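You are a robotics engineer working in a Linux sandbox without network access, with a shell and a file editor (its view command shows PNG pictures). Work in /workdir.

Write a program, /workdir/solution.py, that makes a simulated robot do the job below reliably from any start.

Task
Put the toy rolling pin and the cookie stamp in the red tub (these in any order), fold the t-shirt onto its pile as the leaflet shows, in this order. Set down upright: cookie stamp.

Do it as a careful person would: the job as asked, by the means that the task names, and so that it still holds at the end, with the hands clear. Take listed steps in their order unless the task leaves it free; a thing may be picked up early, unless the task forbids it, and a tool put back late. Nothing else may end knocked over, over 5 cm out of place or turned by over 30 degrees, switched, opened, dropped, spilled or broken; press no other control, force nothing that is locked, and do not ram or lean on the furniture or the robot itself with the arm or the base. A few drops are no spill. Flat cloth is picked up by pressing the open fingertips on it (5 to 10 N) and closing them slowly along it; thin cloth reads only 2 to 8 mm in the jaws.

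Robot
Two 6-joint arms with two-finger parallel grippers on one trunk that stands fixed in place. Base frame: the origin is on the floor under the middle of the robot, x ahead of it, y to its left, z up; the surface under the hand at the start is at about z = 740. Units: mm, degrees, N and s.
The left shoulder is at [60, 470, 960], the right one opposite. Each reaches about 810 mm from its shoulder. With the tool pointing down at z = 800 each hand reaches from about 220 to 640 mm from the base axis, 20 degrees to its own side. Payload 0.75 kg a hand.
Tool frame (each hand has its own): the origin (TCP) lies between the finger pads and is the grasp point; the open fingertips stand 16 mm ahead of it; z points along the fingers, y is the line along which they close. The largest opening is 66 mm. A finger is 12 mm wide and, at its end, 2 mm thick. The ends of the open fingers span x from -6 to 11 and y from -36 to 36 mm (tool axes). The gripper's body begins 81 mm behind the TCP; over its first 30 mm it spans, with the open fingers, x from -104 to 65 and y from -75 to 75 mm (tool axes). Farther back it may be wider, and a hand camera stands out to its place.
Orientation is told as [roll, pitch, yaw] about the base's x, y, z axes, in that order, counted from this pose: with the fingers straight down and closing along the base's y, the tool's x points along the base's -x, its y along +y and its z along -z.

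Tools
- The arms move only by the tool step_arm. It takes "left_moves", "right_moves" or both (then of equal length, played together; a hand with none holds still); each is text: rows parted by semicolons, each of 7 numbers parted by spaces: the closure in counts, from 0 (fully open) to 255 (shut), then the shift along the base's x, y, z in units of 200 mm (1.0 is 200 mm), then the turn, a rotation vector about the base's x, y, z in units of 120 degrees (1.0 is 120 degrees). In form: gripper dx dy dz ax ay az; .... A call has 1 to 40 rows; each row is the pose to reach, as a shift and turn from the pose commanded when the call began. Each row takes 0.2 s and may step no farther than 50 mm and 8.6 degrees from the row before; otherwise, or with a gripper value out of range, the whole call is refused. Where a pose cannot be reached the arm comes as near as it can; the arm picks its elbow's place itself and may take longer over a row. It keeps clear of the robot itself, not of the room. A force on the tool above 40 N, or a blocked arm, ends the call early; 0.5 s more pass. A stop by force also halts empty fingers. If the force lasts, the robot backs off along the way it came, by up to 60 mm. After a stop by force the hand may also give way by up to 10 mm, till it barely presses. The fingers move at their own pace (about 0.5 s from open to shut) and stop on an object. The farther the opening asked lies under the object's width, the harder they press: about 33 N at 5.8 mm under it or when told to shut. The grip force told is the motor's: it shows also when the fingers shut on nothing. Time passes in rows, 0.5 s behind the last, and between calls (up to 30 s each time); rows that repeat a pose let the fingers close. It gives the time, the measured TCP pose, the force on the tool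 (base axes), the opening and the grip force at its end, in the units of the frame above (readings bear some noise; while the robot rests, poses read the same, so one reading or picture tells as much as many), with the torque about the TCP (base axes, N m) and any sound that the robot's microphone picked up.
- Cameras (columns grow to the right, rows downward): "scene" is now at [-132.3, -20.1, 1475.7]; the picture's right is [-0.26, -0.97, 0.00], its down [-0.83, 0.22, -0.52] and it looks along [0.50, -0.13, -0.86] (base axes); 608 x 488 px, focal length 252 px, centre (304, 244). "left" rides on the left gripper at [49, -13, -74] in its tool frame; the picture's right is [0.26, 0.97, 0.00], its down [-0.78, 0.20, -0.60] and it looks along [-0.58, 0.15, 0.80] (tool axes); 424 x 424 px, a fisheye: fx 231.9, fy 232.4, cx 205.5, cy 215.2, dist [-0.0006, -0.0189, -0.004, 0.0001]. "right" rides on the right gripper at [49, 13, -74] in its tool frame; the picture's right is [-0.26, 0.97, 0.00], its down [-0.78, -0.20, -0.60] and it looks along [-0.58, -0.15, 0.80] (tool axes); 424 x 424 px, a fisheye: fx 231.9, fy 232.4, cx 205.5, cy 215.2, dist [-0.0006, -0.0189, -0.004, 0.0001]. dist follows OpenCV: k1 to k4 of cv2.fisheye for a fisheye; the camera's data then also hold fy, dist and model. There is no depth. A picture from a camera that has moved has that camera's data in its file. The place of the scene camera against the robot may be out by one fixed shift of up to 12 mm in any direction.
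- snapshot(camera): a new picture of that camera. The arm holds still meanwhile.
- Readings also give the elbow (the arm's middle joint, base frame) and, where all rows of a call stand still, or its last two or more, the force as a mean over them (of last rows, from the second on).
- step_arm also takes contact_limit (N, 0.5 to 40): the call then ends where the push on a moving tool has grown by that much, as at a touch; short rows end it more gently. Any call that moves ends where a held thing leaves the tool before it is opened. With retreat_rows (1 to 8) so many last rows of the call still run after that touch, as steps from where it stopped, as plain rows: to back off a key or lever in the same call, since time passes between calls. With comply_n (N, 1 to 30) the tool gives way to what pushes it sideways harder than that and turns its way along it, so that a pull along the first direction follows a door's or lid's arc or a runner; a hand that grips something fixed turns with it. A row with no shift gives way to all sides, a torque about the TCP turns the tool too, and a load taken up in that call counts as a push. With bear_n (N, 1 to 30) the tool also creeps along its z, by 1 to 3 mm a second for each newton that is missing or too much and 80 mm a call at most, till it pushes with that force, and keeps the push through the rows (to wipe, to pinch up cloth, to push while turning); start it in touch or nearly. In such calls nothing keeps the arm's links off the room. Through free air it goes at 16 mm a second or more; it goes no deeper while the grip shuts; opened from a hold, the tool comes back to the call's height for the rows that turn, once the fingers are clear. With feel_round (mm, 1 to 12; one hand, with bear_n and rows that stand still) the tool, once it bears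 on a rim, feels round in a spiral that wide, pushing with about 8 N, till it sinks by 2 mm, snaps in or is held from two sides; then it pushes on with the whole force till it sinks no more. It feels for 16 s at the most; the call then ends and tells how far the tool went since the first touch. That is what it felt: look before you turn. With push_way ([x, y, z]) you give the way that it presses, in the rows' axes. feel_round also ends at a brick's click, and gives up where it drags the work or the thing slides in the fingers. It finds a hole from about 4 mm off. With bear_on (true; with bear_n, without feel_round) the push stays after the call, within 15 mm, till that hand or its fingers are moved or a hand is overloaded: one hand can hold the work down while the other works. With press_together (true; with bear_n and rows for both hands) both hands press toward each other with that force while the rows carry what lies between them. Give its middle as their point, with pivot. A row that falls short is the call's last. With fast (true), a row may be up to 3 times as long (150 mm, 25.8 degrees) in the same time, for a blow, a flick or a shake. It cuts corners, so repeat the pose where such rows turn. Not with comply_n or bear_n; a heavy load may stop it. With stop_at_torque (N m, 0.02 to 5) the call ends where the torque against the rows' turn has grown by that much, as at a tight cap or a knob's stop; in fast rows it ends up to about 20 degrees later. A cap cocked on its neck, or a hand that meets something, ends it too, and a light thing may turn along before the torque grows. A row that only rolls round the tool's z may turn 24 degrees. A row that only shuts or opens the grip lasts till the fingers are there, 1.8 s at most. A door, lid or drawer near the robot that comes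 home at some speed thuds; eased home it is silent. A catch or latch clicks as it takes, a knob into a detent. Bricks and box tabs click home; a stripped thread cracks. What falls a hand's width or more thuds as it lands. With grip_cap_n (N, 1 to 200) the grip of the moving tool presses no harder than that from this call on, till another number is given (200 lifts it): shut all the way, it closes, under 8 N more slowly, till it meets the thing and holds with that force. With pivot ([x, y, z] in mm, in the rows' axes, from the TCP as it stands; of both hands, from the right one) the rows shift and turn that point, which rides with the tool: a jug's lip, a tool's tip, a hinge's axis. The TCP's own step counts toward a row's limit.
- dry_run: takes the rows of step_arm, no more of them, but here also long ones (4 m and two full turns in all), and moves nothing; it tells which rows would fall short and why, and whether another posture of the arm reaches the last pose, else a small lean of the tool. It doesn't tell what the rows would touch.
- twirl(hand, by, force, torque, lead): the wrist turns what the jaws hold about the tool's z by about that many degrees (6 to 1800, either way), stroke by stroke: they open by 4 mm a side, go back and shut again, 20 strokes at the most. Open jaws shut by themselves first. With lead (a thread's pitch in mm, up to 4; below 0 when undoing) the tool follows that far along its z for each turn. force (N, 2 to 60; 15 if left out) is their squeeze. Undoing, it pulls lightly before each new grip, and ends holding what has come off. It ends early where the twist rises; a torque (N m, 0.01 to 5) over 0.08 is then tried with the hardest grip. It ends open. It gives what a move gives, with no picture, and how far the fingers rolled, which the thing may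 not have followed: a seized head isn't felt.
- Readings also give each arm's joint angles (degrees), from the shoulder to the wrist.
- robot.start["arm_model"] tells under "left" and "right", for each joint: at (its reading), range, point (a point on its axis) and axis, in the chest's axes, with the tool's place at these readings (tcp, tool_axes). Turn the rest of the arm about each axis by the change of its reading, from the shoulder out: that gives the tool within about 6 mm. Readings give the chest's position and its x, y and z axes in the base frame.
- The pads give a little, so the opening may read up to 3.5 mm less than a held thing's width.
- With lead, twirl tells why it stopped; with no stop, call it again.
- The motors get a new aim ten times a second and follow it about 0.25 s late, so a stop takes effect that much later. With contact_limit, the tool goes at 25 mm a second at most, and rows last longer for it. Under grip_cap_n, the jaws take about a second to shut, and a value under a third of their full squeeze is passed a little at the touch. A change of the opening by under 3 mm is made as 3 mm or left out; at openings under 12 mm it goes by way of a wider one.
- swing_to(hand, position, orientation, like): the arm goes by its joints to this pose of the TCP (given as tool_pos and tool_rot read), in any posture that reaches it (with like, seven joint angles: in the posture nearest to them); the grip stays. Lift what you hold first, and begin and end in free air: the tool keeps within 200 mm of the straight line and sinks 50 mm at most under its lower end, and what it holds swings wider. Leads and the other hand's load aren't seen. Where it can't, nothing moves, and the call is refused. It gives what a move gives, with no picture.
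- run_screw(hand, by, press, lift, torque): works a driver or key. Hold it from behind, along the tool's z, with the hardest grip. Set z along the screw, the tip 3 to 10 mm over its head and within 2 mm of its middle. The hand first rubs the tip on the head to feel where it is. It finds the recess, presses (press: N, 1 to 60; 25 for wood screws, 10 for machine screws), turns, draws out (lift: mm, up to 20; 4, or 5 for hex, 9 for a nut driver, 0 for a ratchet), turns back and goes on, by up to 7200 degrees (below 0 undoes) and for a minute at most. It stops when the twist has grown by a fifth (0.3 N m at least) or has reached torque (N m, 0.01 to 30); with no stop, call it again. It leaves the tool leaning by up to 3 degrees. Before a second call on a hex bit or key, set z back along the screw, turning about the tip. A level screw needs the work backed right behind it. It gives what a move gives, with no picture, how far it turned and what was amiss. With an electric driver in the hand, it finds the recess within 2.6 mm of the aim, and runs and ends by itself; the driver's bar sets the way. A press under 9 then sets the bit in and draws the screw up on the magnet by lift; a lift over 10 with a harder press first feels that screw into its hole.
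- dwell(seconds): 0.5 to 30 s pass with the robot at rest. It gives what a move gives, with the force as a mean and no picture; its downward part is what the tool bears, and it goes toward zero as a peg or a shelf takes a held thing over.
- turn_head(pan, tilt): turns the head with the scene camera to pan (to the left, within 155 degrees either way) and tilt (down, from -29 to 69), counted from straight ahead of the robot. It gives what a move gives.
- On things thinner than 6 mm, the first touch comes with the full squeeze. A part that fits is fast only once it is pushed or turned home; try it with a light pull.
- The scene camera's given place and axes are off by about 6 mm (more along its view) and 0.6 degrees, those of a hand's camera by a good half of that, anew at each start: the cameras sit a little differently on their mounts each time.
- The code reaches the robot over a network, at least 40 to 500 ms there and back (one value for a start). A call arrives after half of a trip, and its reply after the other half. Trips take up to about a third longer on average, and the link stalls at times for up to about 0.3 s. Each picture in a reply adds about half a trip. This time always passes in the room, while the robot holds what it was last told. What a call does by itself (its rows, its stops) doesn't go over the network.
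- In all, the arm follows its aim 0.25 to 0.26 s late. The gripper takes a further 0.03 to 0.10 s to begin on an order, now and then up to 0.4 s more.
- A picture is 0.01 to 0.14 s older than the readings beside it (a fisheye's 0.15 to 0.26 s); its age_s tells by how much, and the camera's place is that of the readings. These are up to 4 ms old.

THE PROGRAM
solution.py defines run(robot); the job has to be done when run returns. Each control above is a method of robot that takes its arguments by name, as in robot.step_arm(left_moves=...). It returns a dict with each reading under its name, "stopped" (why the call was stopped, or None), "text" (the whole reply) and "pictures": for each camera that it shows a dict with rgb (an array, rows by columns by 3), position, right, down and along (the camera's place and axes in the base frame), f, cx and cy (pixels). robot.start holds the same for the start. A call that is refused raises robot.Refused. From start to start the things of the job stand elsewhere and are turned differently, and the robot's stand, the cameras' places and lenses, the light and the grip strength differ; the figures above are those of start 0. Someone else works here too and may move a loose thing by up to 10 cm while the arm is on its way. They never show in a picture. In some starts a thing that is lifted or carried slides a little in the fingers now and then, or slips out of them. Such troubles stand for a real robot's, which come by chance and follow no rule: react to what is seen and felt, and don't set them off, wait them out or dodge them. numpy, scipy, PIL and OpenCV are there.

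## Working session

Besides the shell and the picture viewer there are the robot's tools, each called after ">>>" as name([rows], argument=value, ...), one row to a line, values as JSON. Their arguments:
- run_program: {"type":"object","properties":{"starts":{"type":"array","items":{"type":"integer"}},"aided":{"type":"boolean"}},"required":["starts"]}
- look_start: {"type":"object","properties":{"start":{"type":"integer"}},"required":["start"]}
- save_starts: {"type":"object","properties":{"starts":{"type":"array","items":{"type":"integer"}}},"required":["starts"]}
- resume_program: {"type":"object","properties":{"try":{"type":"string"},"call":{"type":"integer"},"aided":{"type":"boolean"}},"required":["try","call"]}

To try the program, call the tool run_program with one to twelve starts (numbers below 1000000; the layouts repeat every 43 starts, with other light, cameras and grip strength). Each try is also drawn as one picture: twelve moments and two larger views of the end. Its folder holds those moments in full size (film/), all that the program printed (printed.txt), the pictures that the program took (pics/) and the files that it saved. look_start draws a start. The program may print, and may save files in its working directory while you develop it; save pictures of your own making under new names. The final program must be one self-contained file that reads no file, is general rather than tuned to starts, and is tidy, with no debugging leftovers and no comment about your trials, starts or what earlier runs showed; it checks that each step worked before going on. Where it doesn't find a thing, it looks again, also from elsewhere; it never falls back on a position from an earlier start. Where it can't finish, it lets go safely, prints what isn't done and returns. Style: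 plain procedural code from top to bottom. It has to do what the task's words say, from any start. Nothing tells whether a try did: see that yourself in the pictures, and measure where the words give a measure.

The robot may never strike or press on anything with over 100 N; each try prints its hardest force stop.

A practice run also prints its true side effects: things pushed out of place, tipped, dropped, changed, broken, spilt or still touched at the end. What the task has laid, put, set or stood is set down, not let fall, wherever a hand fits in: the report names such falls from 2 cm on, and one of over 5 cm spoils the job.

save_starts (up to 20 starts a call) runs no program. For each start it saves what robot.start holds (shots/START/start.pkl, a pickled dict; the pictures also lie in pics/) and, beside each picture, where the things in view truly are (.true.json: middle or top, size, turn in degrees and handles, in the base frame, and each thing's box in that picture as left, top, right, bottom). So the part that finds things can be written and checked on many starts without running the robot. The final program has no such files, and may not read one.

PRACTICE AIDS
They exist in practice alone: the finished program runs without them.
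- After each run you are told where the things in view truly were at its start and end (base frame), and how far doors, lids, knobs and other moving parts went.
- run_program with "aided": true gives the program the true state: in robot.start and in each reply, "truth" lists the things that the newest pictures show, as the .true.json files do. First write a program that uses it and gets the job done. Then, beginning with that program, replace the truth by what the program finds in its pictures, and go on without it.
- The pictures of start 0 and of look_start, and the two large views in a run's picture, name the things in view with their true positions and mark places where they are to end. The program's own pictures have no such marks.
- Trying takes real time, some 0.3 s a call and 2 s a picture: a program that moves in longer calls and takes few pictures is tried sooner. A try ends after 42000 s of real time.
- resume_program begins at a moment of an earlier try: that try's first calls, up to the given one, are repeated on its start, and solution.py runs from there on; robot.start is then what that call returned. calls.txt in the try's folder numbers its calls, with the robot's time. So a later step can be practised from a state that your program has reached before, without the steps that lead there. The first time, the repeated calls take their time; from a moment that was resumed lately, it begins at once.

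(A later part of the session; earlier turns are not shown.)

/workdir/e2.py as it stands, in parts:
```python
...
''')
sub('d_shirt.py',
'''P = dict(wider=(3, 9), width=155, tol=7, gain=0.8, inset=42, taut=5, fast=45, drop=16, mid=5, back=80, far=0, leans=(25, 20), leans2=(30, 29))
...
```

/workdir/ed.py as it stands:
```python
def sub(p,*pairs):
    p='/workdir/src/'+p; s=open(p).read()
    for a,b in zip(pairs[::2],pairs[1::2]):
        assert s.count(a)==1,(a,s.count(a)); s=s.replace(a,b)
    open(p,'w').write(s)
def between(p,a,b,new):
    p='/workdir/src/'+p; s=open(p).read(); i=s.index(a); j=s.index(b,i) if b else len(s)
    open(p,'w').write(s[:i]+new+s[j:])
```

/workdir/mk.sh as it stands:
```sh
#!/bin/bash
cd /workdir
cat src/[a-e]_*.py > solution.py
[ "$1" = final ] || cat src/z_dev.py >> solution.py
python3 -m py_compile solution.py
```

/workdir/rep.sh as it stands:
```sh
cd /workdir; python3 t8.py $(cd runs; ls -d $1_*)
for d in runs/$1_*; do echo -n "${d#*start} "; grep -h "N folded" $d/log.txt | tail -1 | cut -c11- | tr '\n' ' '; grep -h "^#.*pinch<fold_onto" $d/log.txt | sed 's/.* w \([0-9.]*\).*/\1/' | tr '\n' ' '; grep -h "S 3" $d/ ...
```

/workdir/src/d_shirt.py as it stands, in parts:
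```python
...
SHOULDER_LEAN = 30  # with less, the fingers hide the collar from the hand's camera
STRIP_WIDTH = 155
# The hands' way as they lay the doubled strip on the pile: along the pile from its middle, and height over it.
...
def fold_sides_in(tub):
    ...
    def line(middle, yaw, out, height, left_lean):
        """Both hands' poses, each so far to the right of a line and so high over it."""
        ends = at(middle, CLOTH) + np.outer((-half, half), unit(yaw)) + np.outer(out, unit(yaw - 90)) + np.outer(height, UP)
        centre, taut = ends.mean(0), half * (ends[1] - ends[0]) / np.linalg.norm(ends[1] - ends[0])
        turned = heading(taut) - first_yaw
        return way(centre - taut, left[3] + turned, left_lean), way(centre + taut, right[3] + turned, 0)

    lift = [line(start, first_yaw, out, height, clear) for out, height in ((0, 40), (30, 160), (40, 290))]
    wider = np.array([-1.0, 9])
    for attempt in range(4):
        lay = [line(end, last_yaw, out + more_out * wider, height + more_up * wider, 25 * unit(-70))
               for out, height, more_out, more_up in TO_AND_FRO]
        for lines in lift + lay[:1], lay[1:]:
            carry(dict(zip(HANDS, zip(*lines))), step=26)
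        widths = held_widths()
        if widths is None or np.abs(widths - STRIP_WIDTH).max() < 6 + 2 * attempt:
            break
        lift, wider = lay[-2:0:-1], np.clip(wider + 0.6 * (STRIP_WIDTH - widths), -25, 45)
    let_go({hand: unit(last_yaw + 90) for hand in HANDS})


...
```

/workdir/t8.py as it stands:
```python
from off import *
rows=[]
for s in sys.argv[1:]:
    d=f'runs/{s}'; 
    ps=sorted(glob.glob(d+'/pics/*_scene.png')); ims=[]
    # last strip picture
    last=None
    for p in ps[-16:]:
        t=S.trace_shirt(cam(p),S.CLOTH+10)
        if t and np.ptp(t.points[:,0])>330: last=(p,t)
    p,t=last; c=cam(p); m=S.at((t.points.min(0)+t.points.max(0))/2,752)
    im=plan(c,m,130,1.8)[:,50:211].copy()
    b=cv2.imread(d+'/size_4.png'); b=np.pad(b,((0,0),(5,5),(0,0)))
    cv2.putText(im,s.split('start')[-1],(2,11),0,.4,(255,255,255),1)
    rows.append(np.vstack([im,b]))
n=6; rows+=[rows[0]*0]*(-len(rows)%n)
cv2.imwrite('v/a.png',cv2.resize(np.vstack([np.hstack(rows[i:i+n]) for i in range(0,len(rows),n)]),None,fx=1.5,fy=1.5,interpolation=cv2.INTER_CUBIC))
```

```bash
cd /workdir; bash rep.sh 146 | sed 's/ cor .*//'; grep -c "square_up<fold_shirt r" runs/146*/log.txt | sed 's/.*start//; s/.log.txt//' | tr '\n' ' '; echo; for d in runs/146_*; do grep -h "^#.*carry<carry" $d/log.txt | tail -2 | sed 's/.* w \([0-9.]*\).*/\1/' | tr '\n' ' '; echo -n '| '; done; python3 -c "
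import cv2
a=cv2.imread('v/a.png'); import numpy as np
cv2.imwrite('v/a.png',np.vstack([a[391:618],a[1009:]]))"
```

```text
265  -14 154 386 6.6 8.8  203 167 5 u [-96,105] v [-83,93]| 210 169 6 u [-97,109] v [-86,92] top 813 neck [103,1]
30  -6 162 380 7.0 6.6  193 196 0 u [-96,97] v [-91,104]| 201 189 -4 u [-95,105] v [-79,112] top 813 neck [99,29]
301  -5 163 393 8.2 7.1  198 204 3 u [-101,100] v [-99,108]| 204 200 3 u [-103,103] v [-95,106] top 813 neck [95,12]
308  -14 164 380 6.7 6.2  195 197 5 u [-97,101] v [-97,104]| 196 199 1 u [-95,101] v [-97,103] top 812 neck [84,-8]
311  -14 165 389 7.3 7.0  200 198 1 u [-98,102] v [-97,101]| 203 196 -1 u [-99,105] v [-89,108] top 811 neck [100,-5]
312  -15 165 394 7.0 7.3  200 202 -4 u [-103,100] v [-107,96]| 204 196 -1 u [-107,99] v [-100,96] top 824 neck [94,3]
314  -6 152 384 7.2 6.8  196 167 6 u [-96,109] v [-79,91]| 199 160 5 u [-97,107] v [-81,88] top 811 neck [95,6]
317  -14 164 385 8.1 7.7  199 183 2 u [-106,92] v [-89,98]| 200 185 1 u [-109,92] v [-90,96] top 811 neck [89,8]
318  -5 162 384 6.6 7.8  200 206 -3 u [-102,103] v [-103,102]| 204 201 -6 u [-102,112] v [-97,101] top 809 neck [97,-4]
320  -12 154 389 6.6 5.3 58.1 6.3  198 176 -5 u [-103,98] v [-93,85]| 205 180 -4 u [-108,99] v [-91,89] top 808 neck [99,-12]
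334  -7 161 388 6.8 7.2  196 182 0 u [-111,86] v [-85,97]| 200 179 -1 u [-111,89] v [-89,90] top 809 neck [91,3]
336  -13 164 382 7.8 7.8  196 196 0 u [-99,97] v [-96,100]| 200 190 -2 u [-106,95] v [-96,95] top 814 neck [92,1]
265:0 30:0 301:0 308:0 311:0 312:2 314:0 317:0 318:2 320:0 334:0 336:0 
6.3 5.2 | 6.7 6.4 | 8.2 6.8 | 6.6 6.1 | 7.0 6.8 | 6.5 7.0 | 6.9 6.4 | 5.3 7.5 | 6.3 7.7 | 6.3 6.3 | 6.4 7.2 | 7.5 7.5 | 
```

View /workdir/v/a.png

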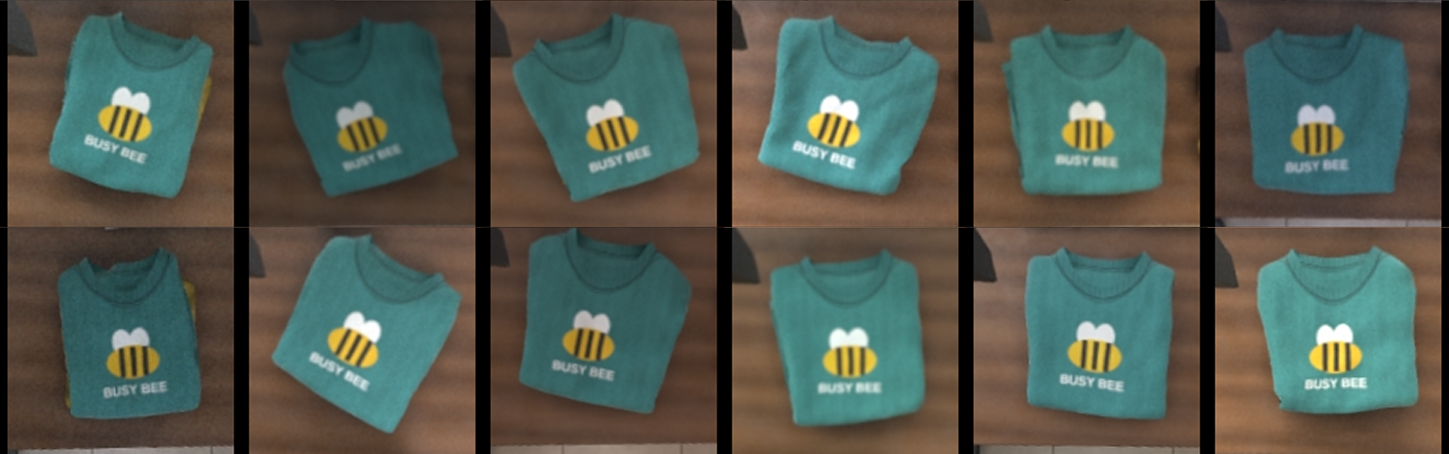

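```bash
cd /workdir && python3 - <<'E'
import glob,numpy as np
R=[]
for d in sorted(glob.glob('runs/13[345]_*')+glob.glob('runs/146_*')):
    L=open(d+'/log.txt').read().split('\n')
    hs=[list(map(int,l.split()[3:5])) for l in L if 'N held' in l]; f=int([l for l in L if 'N folded' in l][-1].split()[3]); s=int([l for l in L if 'S 3' in l][0].split()[5])
    if d.endswith('133_start336'): continue
    R.append((*hs[-1],f,s,'146' in d,len(hs),*hs[0]))
    if '146' in d: print(d[-3:],hs,f,s)
R=np.array(R,float)
for cols in ([0,1,4],[2,4],[0,1,2,4]):
    A=np.c_[R[:,cols]-R[:,cols].mean(0),np.ones(len(R))]; c=np.linalg.lstsq(A,R[:,3],rcond=None)[0]; print(cols,c.round(2),(R[:,3]-A@c).std().round(1))
print(R.mean(0).round(1),R.std(0).round(1))
E
```

```text
265 [[152, 146], [138, 151], [154, 147]] 154 167
t30 [[163, 167], [158, 157]] 162 196
301 [[158, 163], [148, 156]] 163 204
308 [[161, 157], [154, 144], [166, 150], [161, 159]] 164 197
311 [[159, 168], [160, 158]] 165 198
312 [[146, 153], [142, 153], [155, 161]] 165 202
314 [[150, 150]] 152 167
317 [[159, 155]] 164 183
318 [[144, 149], [159, 169], [146, 156]] 162 206
320 [[154, 162], [146, 153], [149, 150]] 154 176
334 [[152, 156]] 161 182
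336 [[158, 154]] 164 196
[0, 1, 4] [1.2000e-01 1.7500e+00 1.0700e+01 1.8149e+02] 10.1
[2, 4] [  1.92   9.76 181.49] 9.8
[0, 1, 2, 4] [ -0.97   0.33   2.27   7.57 181.49] 8.8
[155.7 154.8 160.4 181.5   0.3   2.1 154.4 154.1] [ 4.9  5.   4.9 14.3  0.4  0.9  6.6  8.2]
```

```bash
cd /workdir && python3 - <<'E'
from ed import sub
sub('d_shirt.py','STRIP_WIDTH = 155','STRIP_WIDTHS = np.array([155, 151])  # at the hem, and at the shoulders, which spread in the last fold','np.array([-1.0, 9])','np.array([-1.0, 7])','np.abs(widths - STRIP_WIDTH)','np.abs(widths - STRIP_WIDTHS)','(STRIP_WIDTH - widths)','(STRIP_WIDTHS - widths)')
E
./mk.sh final; cp -r src src_147; awk 'length>128' solution.py; grep -c -i "harness\|truth\|open(" solution.py; wc -l solution.py; python3 -m pyflakes solution.py 2>&1 | head; sed -n '/^# -* cloth/,/^def trace/p; /^def fold_onto_pile/,/^def folded_outline/p' solution.py; md5sum solution.py
```

```text
0
1219 solution.py
python3.13: No module named pyflakes
# ---------------------------------------------------------------- cloth

# The hands' way as they lay the strip down: to the right, height, and what each mm of further width adds to these.
TO_AND_FRO = ((3, 362, 2, 0), (18, 300, 2, 0), (188, 140, 1, 1), (138, 115, 0.85, 0.8),
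              (92, 75, 0.55, 0.5), (43, 40, 0.25, 0.2), (0, 18, 0, 0))
HEM_GRIP, SHOULDER_GRIP = (20, 74), (357, 76)
SHOULDER_LEAN = 30  # with less, the fingers hide the collar from the hand's camera
STRIP_WIDTHS = np.array([155, 151])  # at the hem, and at the shoulders, which spread in the last fold
# The hands' way as they lay the doubled strip on the pile: along the pile from its middle, and height over it.
ONTO_PILE = ((110, 203), (105, 177), (38, 124), (-26, 66), (-70, 18))
PINCH_LEANS, CARRY_LEANS, MOST_LEAN = (25, 20), (30, 29), 34
BITE = 54  # the jaws' opening for the strip; from a smaller pleat its lowest plies slip out
MOST_WIDTH, MOST_SIDE = 201, 112
FLANK = 9  # the head camera sees the folded shirt's left flank as part of its top


def trace_shirt(camera, z):
def fold_onto_pile(strip, pile):
    """Lift the strip by its middle and lay it on the pile, so that the hem comes to lie under the collar.

    The fingers hold the turned-in sides near their inner edges, or these would swing out as they hang.
    The last stretch is slow, so that waves in the cloth have time to spread.
    """
    if laying_lines(pile, 40)[1] > 40:
        raise Trouble("the pile could not be brought within reach of both hands")
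    along = unit(strip.yaw)
    middle = (strip.near + strip.far) / 2 + 5 * along
    grips = dict(zip(HANDS, across(middle, strip.yaw, max(strip.width - 121, 35), PINCH_LEANS, BITE)))
    grips["left"] = grip_pose("left", at(grips["left"], CLOTH + 2), strip.yaw - 90, BITE, MOST_LEAN, PINCH_LEANS[0])
    shift = hover(grips, strip.outlines)
    if shift is None:
        raise Trouble("the half-folded t-shirt is not where it was seen")
    pile = SimpleNamespace(place=pile.place + shift + 2 * unit(pile.yaw + 90), yaw=pile.yaw + 2)
    pinch(grips, {"left": 5 * unit(strip.yaw + 90), "right": 7 * unit(strip.yaw - 90)}, thickness=5.6, force=10)
    middle, half = (grips["left"] + grips["right"])[:3] / 2, span(grips["left"] - grips["right"]) / 2 + 8
    lift = [across(at(middle + out * along, CLOTH + height), strip.yaw, half, leans)
            for out, height, leans in ((0, 40, PINCH_LEANS), (10, 140, CARRY_LEANS), (-15, 240, CARRY_LEANS))]
    left, right = map(np.array, zip(*lift + laying_lines(pile, half)[0]))
    left[:, 3] += grips["left"][3] - grips["right"][3]  # a twist between the two pinches would pleat the collar
    carry({"left": left[:-2], "right": right[:-2]}, step=45)
    carry({"left": left[-2:], "right": right[-2:]}, step=18)
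    let_go({hand: -unit(pile.yaw) for hand in HANDS}, opening=30)


def folded_outline(pile):
84d3cbfafbcddcf4f783baca6e4e9aa3  solution.py
```

```bash
cd /workdir && md5sum solution.py && wc -l solution.py && ls q/ && cat mk.sh && cat gr.py | head -80
```

```text
84d3cbfafbcddcf4f783baca6e4e9aa3  solution.py
1219 solution.py
#!/bin/bash
cd /workdir
cat src/[a-e]_*.py > solution.py
[ "$1" = final ] || cat src/z_dev.py >> solution.py
python3 -m py_compile solution.py
from off import *
ims=[]
for d in sorted(glob.glob('runs/'+sys.argv[1]),key=lambda d:int(d.split('start')[-1])):
    ps=sorted(glob.glob(d+'/pics/*_scene.png')); col=[]; txt=''
    cs=[(p,S.trace_shirt(cam(p),S.PACKET_TOP)) for p in ps[-10:]]
    cs=[(p,t) for p,t in cs if t and t.fit<1.9 and np.ptp(t.points[:,0])<270] or [(ps[-1],S.trace_shirt(cam(ps[-1]),S.PACKET_TOP))]
    for p,t in cs[0],cs[-1]:
        c=cam(p); (x,y),(w,h),a=cv2.minAreaRect(t.points[:,:2].astype(np.float32))
        if abs(S.wrap(a,180))>45: w,h=h,w
        im=plan(c,S.at((x,y),S.PACKET_TOP),55,2.6); col.append(im); txt+=f' {w:.0f}x{h:.0f}'
    cv2.putText(col[0],d.split('start')[-1],(2,11),0,.4,(255,255,255),1); ims.append(np.vstack(col)); print(d.split('start')[-1],txt,end=';')
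cv2.imwrite('v/a.png',np.hstack(ims))
```

```bash
cd /workdir && sed -n 1,420p solution.py
```

```text
"""Put the rolling pin and the cookie stamp in the red tub, then fold the t-shirt onto its pile.

Lengths are in mm, angles in degrees, forces in N, all in the robot's base frame.
"""
from itertools import product
from types import SimpleNamespace

import cv2
import numpy as np
from scipy.optimize import least_squares
from scipy.spatial.transform import Rotation
from scipy.stats import theilslopes

HANDS = ("left", "right")
SHOULDER = {"left": np.array([60.0, 470, 960]), "right": np.array([60.0, -470, 960])}
PARKED = {"left": (300, 440, 980), "right": (300, -620, 980)}
UPPER_ARM, FOREARM, WRIST_TO_TCP, TCP_TO_TIPS = 306, 300, 200, 16
FINGERS_DOWN = np.diag([-1.0, 1, -1])
UP = np.array([0, 0, 1.0])
OPEN = 66

TABLE = 740
CLOTH = TABLE + 2
PILE_TOP = TABLE + 41
PACKET_TOP = PILE_TOP + 14
TUB_FLOOR = TABLE + 4
TUB_RIM = TABLE + 45

state = SimpleNamespace()


class Trouble(Exception):
    """A step did not work and cannot be put right."""


# ---------------------------------------------------------------- geometry

def unit(angle):
    return np.array([np.cos(np.radians(angle)), np.sin(np.radians(angle)), 0])


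def heading(vector):
    return np.degrees(np.arctan2(vector[1], vector[0]))


def span(vector):
    """Length of the level part of a vector."""
    return np.hypot(vector[0], vector[1])


def wrap(angle, period=360):
    return (angle + period / 2) % period - period / 2


def at(point, z):
    return np.array([point[0], point[1], z], float)


def turn(rotation_vector):
    return Rotation.from_rotvec(rotation_vector, degrees=True).as_matrix()


def turn_between(first, second):
    return Rotation.from_matrix(second @ first.T).as_rotvec(degrees=True)


def bearing(hand, point):
    return heading(point[:3] - SHOULDER[hand])


def reach(hand, point):
    return span(point[:3] - SHOULDER[hand])


# ---------------------------------------------------------------- arms
# A pose is [x, y, z, yaw, lean x, lean y, opening]: where the fingertips are, how the hand is
# turned about the vertical, which way and how far the fingers point out of it, and the jaws' gap.

def way(point=None, yaw=None, lean=None, opening=None):
    """A waypoint; what is left out stays as it was."""
    pose = np.full(7, np.nan)
    if point is not None:
        pose[:3] = point
    if yaw is not None:
        pose[3] = yaw
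    if lean is not None:
        pose[4:6] = np.broadcast_to(lean, 3)[:2]
    if opening is not None:
        pose[6] = opening
    return pose


def tool_frame(pose):
    axes = turn([pose[5], -pose[4], 0]) @ turn(pose[3] * UP) @ FINGERS_DOWN
    return pose[:3] - TCP_TO_TIPS * axes[:, 2], axes


def read_frame(hand):
    axes = Rotation.from_euler("xyz", state.reply[hand + "_tool_rot"], degrees=True).as_matrix() @ FINGERS_DOWN
    return np.array(state.reply[hand + "_tool_pos"], float), axes


def read_pose(hand):
    """The hand's true pose, by its reading and its joints' known errors."""
    tcp, axes = read_frame(hand)
    rotation, shift = bend(hand, tcp, axes, state.errors[hand])
    tcp, axes = rotation @ tcp + shift, rotation @ axes
    fingers = axes[:, 2]
    lean = np.degrees(np.arccos(np.clip(-fingers[2], -1, 1))) * unit(heading(fingers))
    level = turn([lean[1], -lean[0], 0]).T @ axes @ FINGERS_DOWN
    tips = tcp + TCP_TO_TIPS * fingers
    outward = bearing(hand, tips)
    return way(tips, outward + wrap(heading(level[:, 0]) - outward), lean, gap(hand))


def gap(hand):
    return state.reply[hand + "_gripper_width"]


def upward_force(hand):
    return state.reply[hand + "_wrist_force"][2]


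def here(hand):
    """Where the fingertips were last sent."""
    return state.pose[hand][:3].copy()


def slack(hand, pose):
    """How far inside its reach the wrist is at this pose."""
    tilt = np.radians(span(pose[4:6]))
    fingers = np.sin(tilt) * unit(heading(pose[4:6])) - np.cos(tilt) * UP
    wrist = pose[:3] - (WRIST_TO_TCP + TCP_TO_TIPS) * fingers - SHOULDER[hand]
    stretched = 593 - np.linalg.norm(wrist)
    lowered = 298 - np.hypot(max(span(wrist) - 301, 0), wrist[2] - 54)
    return min(stretched, lowered) if wrist[2] < 92 else stretched


def lean_to_reach(hand, pose):
    """The further outward lean that brings a pose within reach, or nearest to it."""
    outward = unit(bearing(hand, pose))[:2]
    limit = np.clip(55 + 0.4 * (pose[2] - TABLE - 20), 55, 84)
    best, most = 0, -np.inf
    for extra in range(88):
        leaning = pose.copy()
        leaning[4:6] += extra * outward
        if most >= 0 or span(leaning[4:6]) > limit:
            break
        room = slack(hand, leaning)
        if room > most:
            best, most = extra, room
    return best


def arm_angles(hand, tcp, axes):
    """Swing, upper arm elevation and elbow bend at this tool frame, and the wrist's level reach."""
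    wrist = tcp - WRIST_TO_TCP * axes[:, 2] - SHOULDER[hand]
    out, length = span(wrist), min(np.linalg.norm(wrist), UPPER_ARM + FOREARM - 0.1)
    upper = np.arctan2(wrist[2], out) + np.arccos((UPPER_ARM**2 + length**2 - FOREARM**2) / (2 * UPPER_ARM * length))
    fore = np.arctan2(wrist[2] - UPPER_ARM * np.sin(upper), out - UPPER_ARM * np.cos(upper))
    return np.array([heading(wrist), np.degrees(upper), np.degrees(upper - fore)]), out


def bend(hand, tcp, axes, angles):
    """The rotation and shift that small turns of the six joints give to all that rides on the hand."""
    (swing, upper, _), _ = arm_angles(hand, tcp, axes)
    shoulder, wrist, hinge = SHOULDER[hand], tcp - WRIST_TO_TCP * axes[:, 2], unit(swing - 90)
    elbow = shoulder + UPPER_ARM * (np.cos(np.radians(upper)) * unit(swing) + np.sin(np.radians(upper)) * UP)
    joints = ((UP, shoulder), (hinge, shoulder), (-hinge, elbow),
              (wrist - elbow, wrist), (np.cross(wrist - elbow, axes[:, 2]), wrist), (axes[:, 2], wrist))
    rotation, shift = np.eye(3), np.zeros(3)
    for (axis, pivot), angle in zip(joints, angles):
        step = turn(angle * axis / np.linalg.norm(axis))
        rotation, shift = rotation @ step, shift + rotation @ (pivot - step @ pivot)
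    return rotation, shift


def aim(hand, pose, drag):
    """The tool frame to ask for so that the soft joints truly settle at this pose.

    drag tells for each big joint, from -1 to 1, which way it last moved against its friction.
    """
    tcp, axes = tool_frame(pose)
    load = arm_angles(hand, tcp, axes)[1] / 500
    lead = np.array([0, 1.5 * load, -0.35]) + drag * np.array([0.15, 0.55 + 0.65 * load, 0.45])
    rotation, shift = bend(hand, tcp, axes, np.r_[lead, 0, 0, 0] - state.errors[hand])
    return rotation @ tcp + shift, rotation @ axes


def resync(hand):
    """Take the hand's reading as its pose, as after a stop."""
    state.pose[hand][:6] = read_pose(hand)[:6]
    state.sent[hand] = aim(hand, state.pose[hand], state.drag[hand] / 2)


def row_text(frames):
    """step_arm rows that lead from the first (tcp, axes, opening) through the others."""
    start, start_axes, _ = frames[0]
    rows = []
    for tcp, axes, opening in frames[1:]:
        numbers = np.r_[(tcp - start) / 200, turn_between(start_axes, axes) / 120]
        rows.append(" ".join([str(round(255 * (1 - opening / OPEN)))] + [f"{n:.5f}" for n in numbers]))
    return ";".join(rows)


def play(poses, touching, pressing):
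    """Send one list of poses a hand, in step; false if the arms were stopped on the way."""
    frames = {hand: [(*state.sent[hand], 0)] for hand in poses}
    for together in zip(*poses.values()):
        steps = {}
        for hand, pose in zip(poses, together):
            if not pressing:
                moved = arm_angles(hand, *tool_frame(pose))[0] - arm_angles(hand, *tool_frame(state.pose[hand]))[0]
                state.drag[hand] = np.clip(state.drag[hand] + moved / 0.3, -1, 1)
            state.pose[hand] = pose.copy()
            tcp, axes = aim(hand, pose, state.drag[hand])
            steps[hand] = tcp - frames[hand][-1][0], turn_between(frames[hand][-1][1], axes)
        parts = 1 + int(max(max(np.linalg.norm(d) / 49.5, np.linalg.norm(r) / 8.5) for d, r in steps.values()))
        for hand, (shift, rotation) in steps.items():
            for _ in range(parts):
                tcp, axes, _ = frames[hand][-1]
                frames[hand].append((tcp + shift / parts, turn(rotation / parts) @ axes, state.pose[hand][6]))
    for first in range(0, len(next(iter(frames.values()))) - 1, 40):
        moves = {hand + "_moves": row_text(frames[hand][first:first + 41]) for hand in poses}
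        state.reply = state.robot.step_arm(**moves)
        if state.reply["stopped"] or "out of reach" in state.reply["text"]:
            for hand in poses:
                resync(hand)
            return False
    for hand in poses:
        tcp, axes, _ = frames[hand][-1]
        state.sent[hand] = tcp + (0 if touching or pressing else read_pose(hand)[:3] - here(hand)), axes
    return True


def move(ways, step=40, touching=False, pressing=False):
    """Lead the hands through their waypoints together, leaning outward where reach calls for it.

    In free air the error that is left is made up for in the next move; touching and pressing
    moves keep theirs, since it is what pushes.
    """
    legs, fine = len(next(iter(ways.values()))), 12
    ticks = np.arange(legs * fine + 1)
    tracks, cost = {}, np.full(legs * fine, 1e-6)
    for hand, waypoints in ways.items():
        keys = [state.pose[hand]]
        for waypoint in waypoints:
            keys.append(np.where(np.isnan(waypoint), keys[-1], waypoint))
        track = np.stack([np.interp(ticks, ticks[::fine], column) for column in np.transpose(keys)], 1)
        needed = np.array([0] + [lean_to_reach(hand, pose) for pose in track[1:]], float)
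        gone = np.r_[0, np.cumsum(np.linalg.norm(np.diff(track[:, :3], axis=0), axis=1))]
        eased = np.max(needed - 0.3 * np.abs(gone[:, None] - gone), 1)
        eased = np.minimum(eased, np.minimum(0.6 * gone, needed[-1] + 0.6 * (gone[-1] - gone)))
        for pose, extra in zip(track, np.maximum(needed, eased)):
            pose[4:6] += extra * unit(bearing(hand, pose))[:2]
        frames = [tool_frame(pose) for pose in track]
        for i, ((tcp, axes), (next_tcp, next_axes)) in enumerate(zip(frames, frames[1:])):
            cost[i] = max(cost[i], np.linalg.norm(next_tcp - tcp) / step, np.linalg.norm(turn_between(axes, next_axes)) / 8)
        tracks[hand] = track
    stops = []
    for leg in range(legs):
        spent = np.r_[0, np.cumsum(cost[leg * fine:(leg + 1) * fine])]
        rows = max(1, int(np.ceil(spent[-1] - 0.02)))
        stops += list(leg * fine + np.interp(np.arange(1, rows + 1) / rows * spent[-1], spent, ticks[:fine + 1]))
    poses = {hand: np.stack([np.interp(stops, ticks, column) for column in track.T], 1) for hand, track in tracks.items()}
    return play(poses, touching, pressing)


def go(hand, point=None, yaw=None, lean=None, opening=None, **how):
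    return move({hand: [way(point, yaw, lean, opening)]}, **how)


def park(*hands):
    """Raise the hands and take them out of the head camera's view of the table."""
    away = [hand for hand in hands if np.linalg.norm(here(hand) - PARKED[hand]) > 1]
    if away:
        move({hand: [way(at(here(hand), max(here(hand)[2], TABLE + 130))), way(PARKED[hand], 0, 0)] for hand in away}, step=48)


# ---------------------------------------------------------------- seeing
# A shape is a list of point sets about a thing's own origin: convex solids, or a flat outline and its holes.

def lathe(*rings):
    """Convex solid about the z axis through these (radius, z) rings."""
    return np.array([radius * unit(angle) + z * UP for radius, z in rings for angle in range(0, 360, 20)])


def rounded_box(length, width, radius, z):
    corners = [np.sign(unit(angle)) * (length / 2 - radius, width / 2 - radius, 0) + radius * unit(angle)
               for angle in np.arange(7.5, 360, 15)]
    return np.array(corners) + z * UP


def mirrored(*half):
    """Flat outline that is symmetric about its x axis."""
    return [np.array([(x, y, 0) for x, y in half] + [(x, -y, 0) for x, y in half[::-1]], float)]


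ONTO_SIDE = turn([0, 90, 0]).T
TUB = [np.vstack([rounded_box(210, 115, 20, 0), rounded_box(196, 101, 16, TABLE - TUB_RIM)])]
PIN = [lathe((16, -47), (16, 47)) @ ONTO_SIDE, lathe((8, -80), (8, 80)) @ ONTO_SIDE]
STAMP = [lathe((25, -31), (25, -22), (17, -4)), lathe((8, -4), (8, 10)), lathe((8, 8), (13.5, 14), (13.5, 24), (8, 31))]
SHIRT = mirrored((0, 150), (235, 151), (219, 186), (299, 236), (311, 226), (340, 176),
                 (359, 138), (389, 63), (400, 49), (391, 32), (387, 0))
PILE = mirrored((-98, 20), (-93, 72), (-78, 87), (64, 88), (78, 74), (84, 58), (94, 50))
PILE_SIZE = np.array([199, 180])
# Cross-sections of a finger in the tool's frame, a little too large: z, least x, most x, thickness.
FINGER = ((20, -9, 13, 5), (0, -13, 17, 12), (-20, -17, 21, 22), (-40, -22, 28, 38), (-55, -28, 34, 52), (-70, -34, 38, 58))
GRIPPER_BODY = np.array([(x, y, z) for x in (-50, 66) for y in (-75, 75) for z in (-66, -220)])
ROBOT_TINT = np.array([0.025, 0, 0])


def colour_gains(rgb):
    """The factors that rid a camera of its colour cast, judged by the robot's own dark grey in its picture."""
    colours = cv2.blur(rgb.astype(np.float32), (5, 5)).reshape(-1, 3)
    colours = colours[colours.min(1) > 15]
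    dark = colours[colours.max(1) <= np.percentile(colours.max(1), 30)]
    tints, cast = np.log(dark / dark[:, 1:2]), np.zeros(3)
    for share in 80, 60, 40:
        off = np.abs(tints - cast).max(1)
        cast = np.median(tints[off <= np.percentile(off, share)], 0)
    return np.exp(ROBOT_TINT - cast)


def channels(camera):
    return cv2.split(cv2.GaussianBlur((camera["rgb"] * camera["gains"]).astype(np.float32), (0, 0), 0.6))


def redness(camera):
    red, green, blue = channels(camera)
    return np.clip(red - 2 * green + blue, 25, 80)


def paleness(camera):
    """High on the toys' light wood, and in a hand's close view also on their glare."""
    red, green, blue = channels(camera)
    glare = np.maximum(green - 210, 0) if camera.get("model") == "fisheye" else 0
    return np.clip(green - blue - 0.35 * np.abs(red - green) + 0.1 * green + glare, 0, 80)


def yellowness(camera):
    red, green, blue = channels(camera)
    return np.clip((np.minimum(red, green) - blue - 0.5 * np.abs(red - green)) / (green + 20), 0.15, 0.35)


def tealness(camera):
    """1 on the shirt, -1 on the table and about 0 on the grey robot."""
    red, green, _ = channels(camera)
    return np.clip(10 * (green - red) / (green + red + 20), -1, 1)


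def pixels(camera, points):
    offset = points - camera["position"]
    x, y, depth = offset @ camera["right"], offset @ camera["down"], offset @ camera["along"]
    off_axis = np.hypot(x, y) + 1e-9
    angle = np.arctan2(off_axis, depth)
    if camera.get("model") == "fisheye":
        bent = angle * (1 + sum(k * angle ** (2 * i + 2) for i, k in enumerate(camera["dist"])))
    else:
        bent = np.tan(np.minimum(angle, 1.3))
    scale = np.where(angle < 1.3, bent, 10) / off_axis
    return camera["cx"] + camera["f"] * scale * x, camera["cy"] + camera.get("fy", camera["f"]) * scale * y


def displaced(camera, rotation, shift):
    turned = {axis: rotation @ camera[axis] for axis in ("right", "down", "along")}
    return {**camera, **turned, "position": rotation @ camera["position"] + shift}


def hide(camera, solid):
    """Leave what lies behind this convex solid out of the camera's clear view."""
    corners = np.stack(pixels(camera, solid), 1).astype(np.int32)
    cv2.fillConvexPoly(camera["clear"], cv2.convexHull(corners), 0)


def hide_fingers(camera, hand):
    tcp, axes = tool_frame(read_pose(hand))
    for side in -1, 1:
        sections = [[(x, side * (gap(hand) / 2 + y), z) for x in (back, front) for y in (-3, thick)]
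                    for z, back, front, thick in FINGER]
        for section, following in zip(sections, sections[1:]):
            hide(camera, tcp + np.array(section + following) @ axes.T)


def look(name):
    """A new picture, from its true place; the "clear" mask leaves out the hand's own fingers and the lens's dark rim."""
    camera = {**state.robot.snapshot(camera=name)["pictures"][name], "gains": state.gains[name]}
    clear = np.pad(np.ones_like(camera["rgb"][3:-3, 3:-3, 0], np.float32), 3)
    if name == "scene":
        return displaced({**camera, "clear": clear}, np.eye(3), state.head_error)
    clear *= cv2.erode((cv2.blur(camera["rgb"].max(2), (5, 5)) >= 14).astype(np.uint8), np.ones((15, 15)))
    camera = displaced({**camera, "clear": clear}, *bend(name, *read_frame(name), state.errors[name]))
    hide_fingers(camera, name)
    return camera


def plan_view(camera, image, centre, half, grain):
    """The image laid onto the level plane through centre; rows run along x, columns along y."""
    offsets = np.arange(-half, half + 1) * grain
    x, y = np.meshgrid(offsets, offsets, indexing="ij")
    column, row = pixels(camera, centre + np.stack([x, y, 0 * x], -1))
    return cv2.remap(image, column.astype(np.float32), row.astype(np.float32), cv2.INTER_LINEAR)


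def silhouette(camera, shape, place, yaw, half, grain):
    """The shape as this camera sees it, in the plan view through its place."""
    eye, mask = np.asarray(camera["position"]), np.zeros((2 * half + 1, 2 * half + 1), np.uint8)
    for part in shape:
        points = place + part @ turn(yaw * UP).T
        points = eye + (points - eye) * (place[2] - eye[2]) / (points[:, 2:] - eye[2])
        corners = np.round(8 * ((points - place)[:, 1::-1] / grain + half)).astype(np.int32)
        solid = np.ptp(part[:, 2]) > 1
        cv2.fillPoly(mask, [cv2.convexHull(corners) if solid else corners], int(solid or part is shape[0]), shift=3)
    return mask.astype(np.float32)


def match(camera, image, shape, place, yaw, shift, twist, radius, blur=4):
    """Find the shape's outline among the image's edges, within shift and twist of a guess.

    Only what is in clear view within radius of the shape's origin counts. Gives the place, the
```

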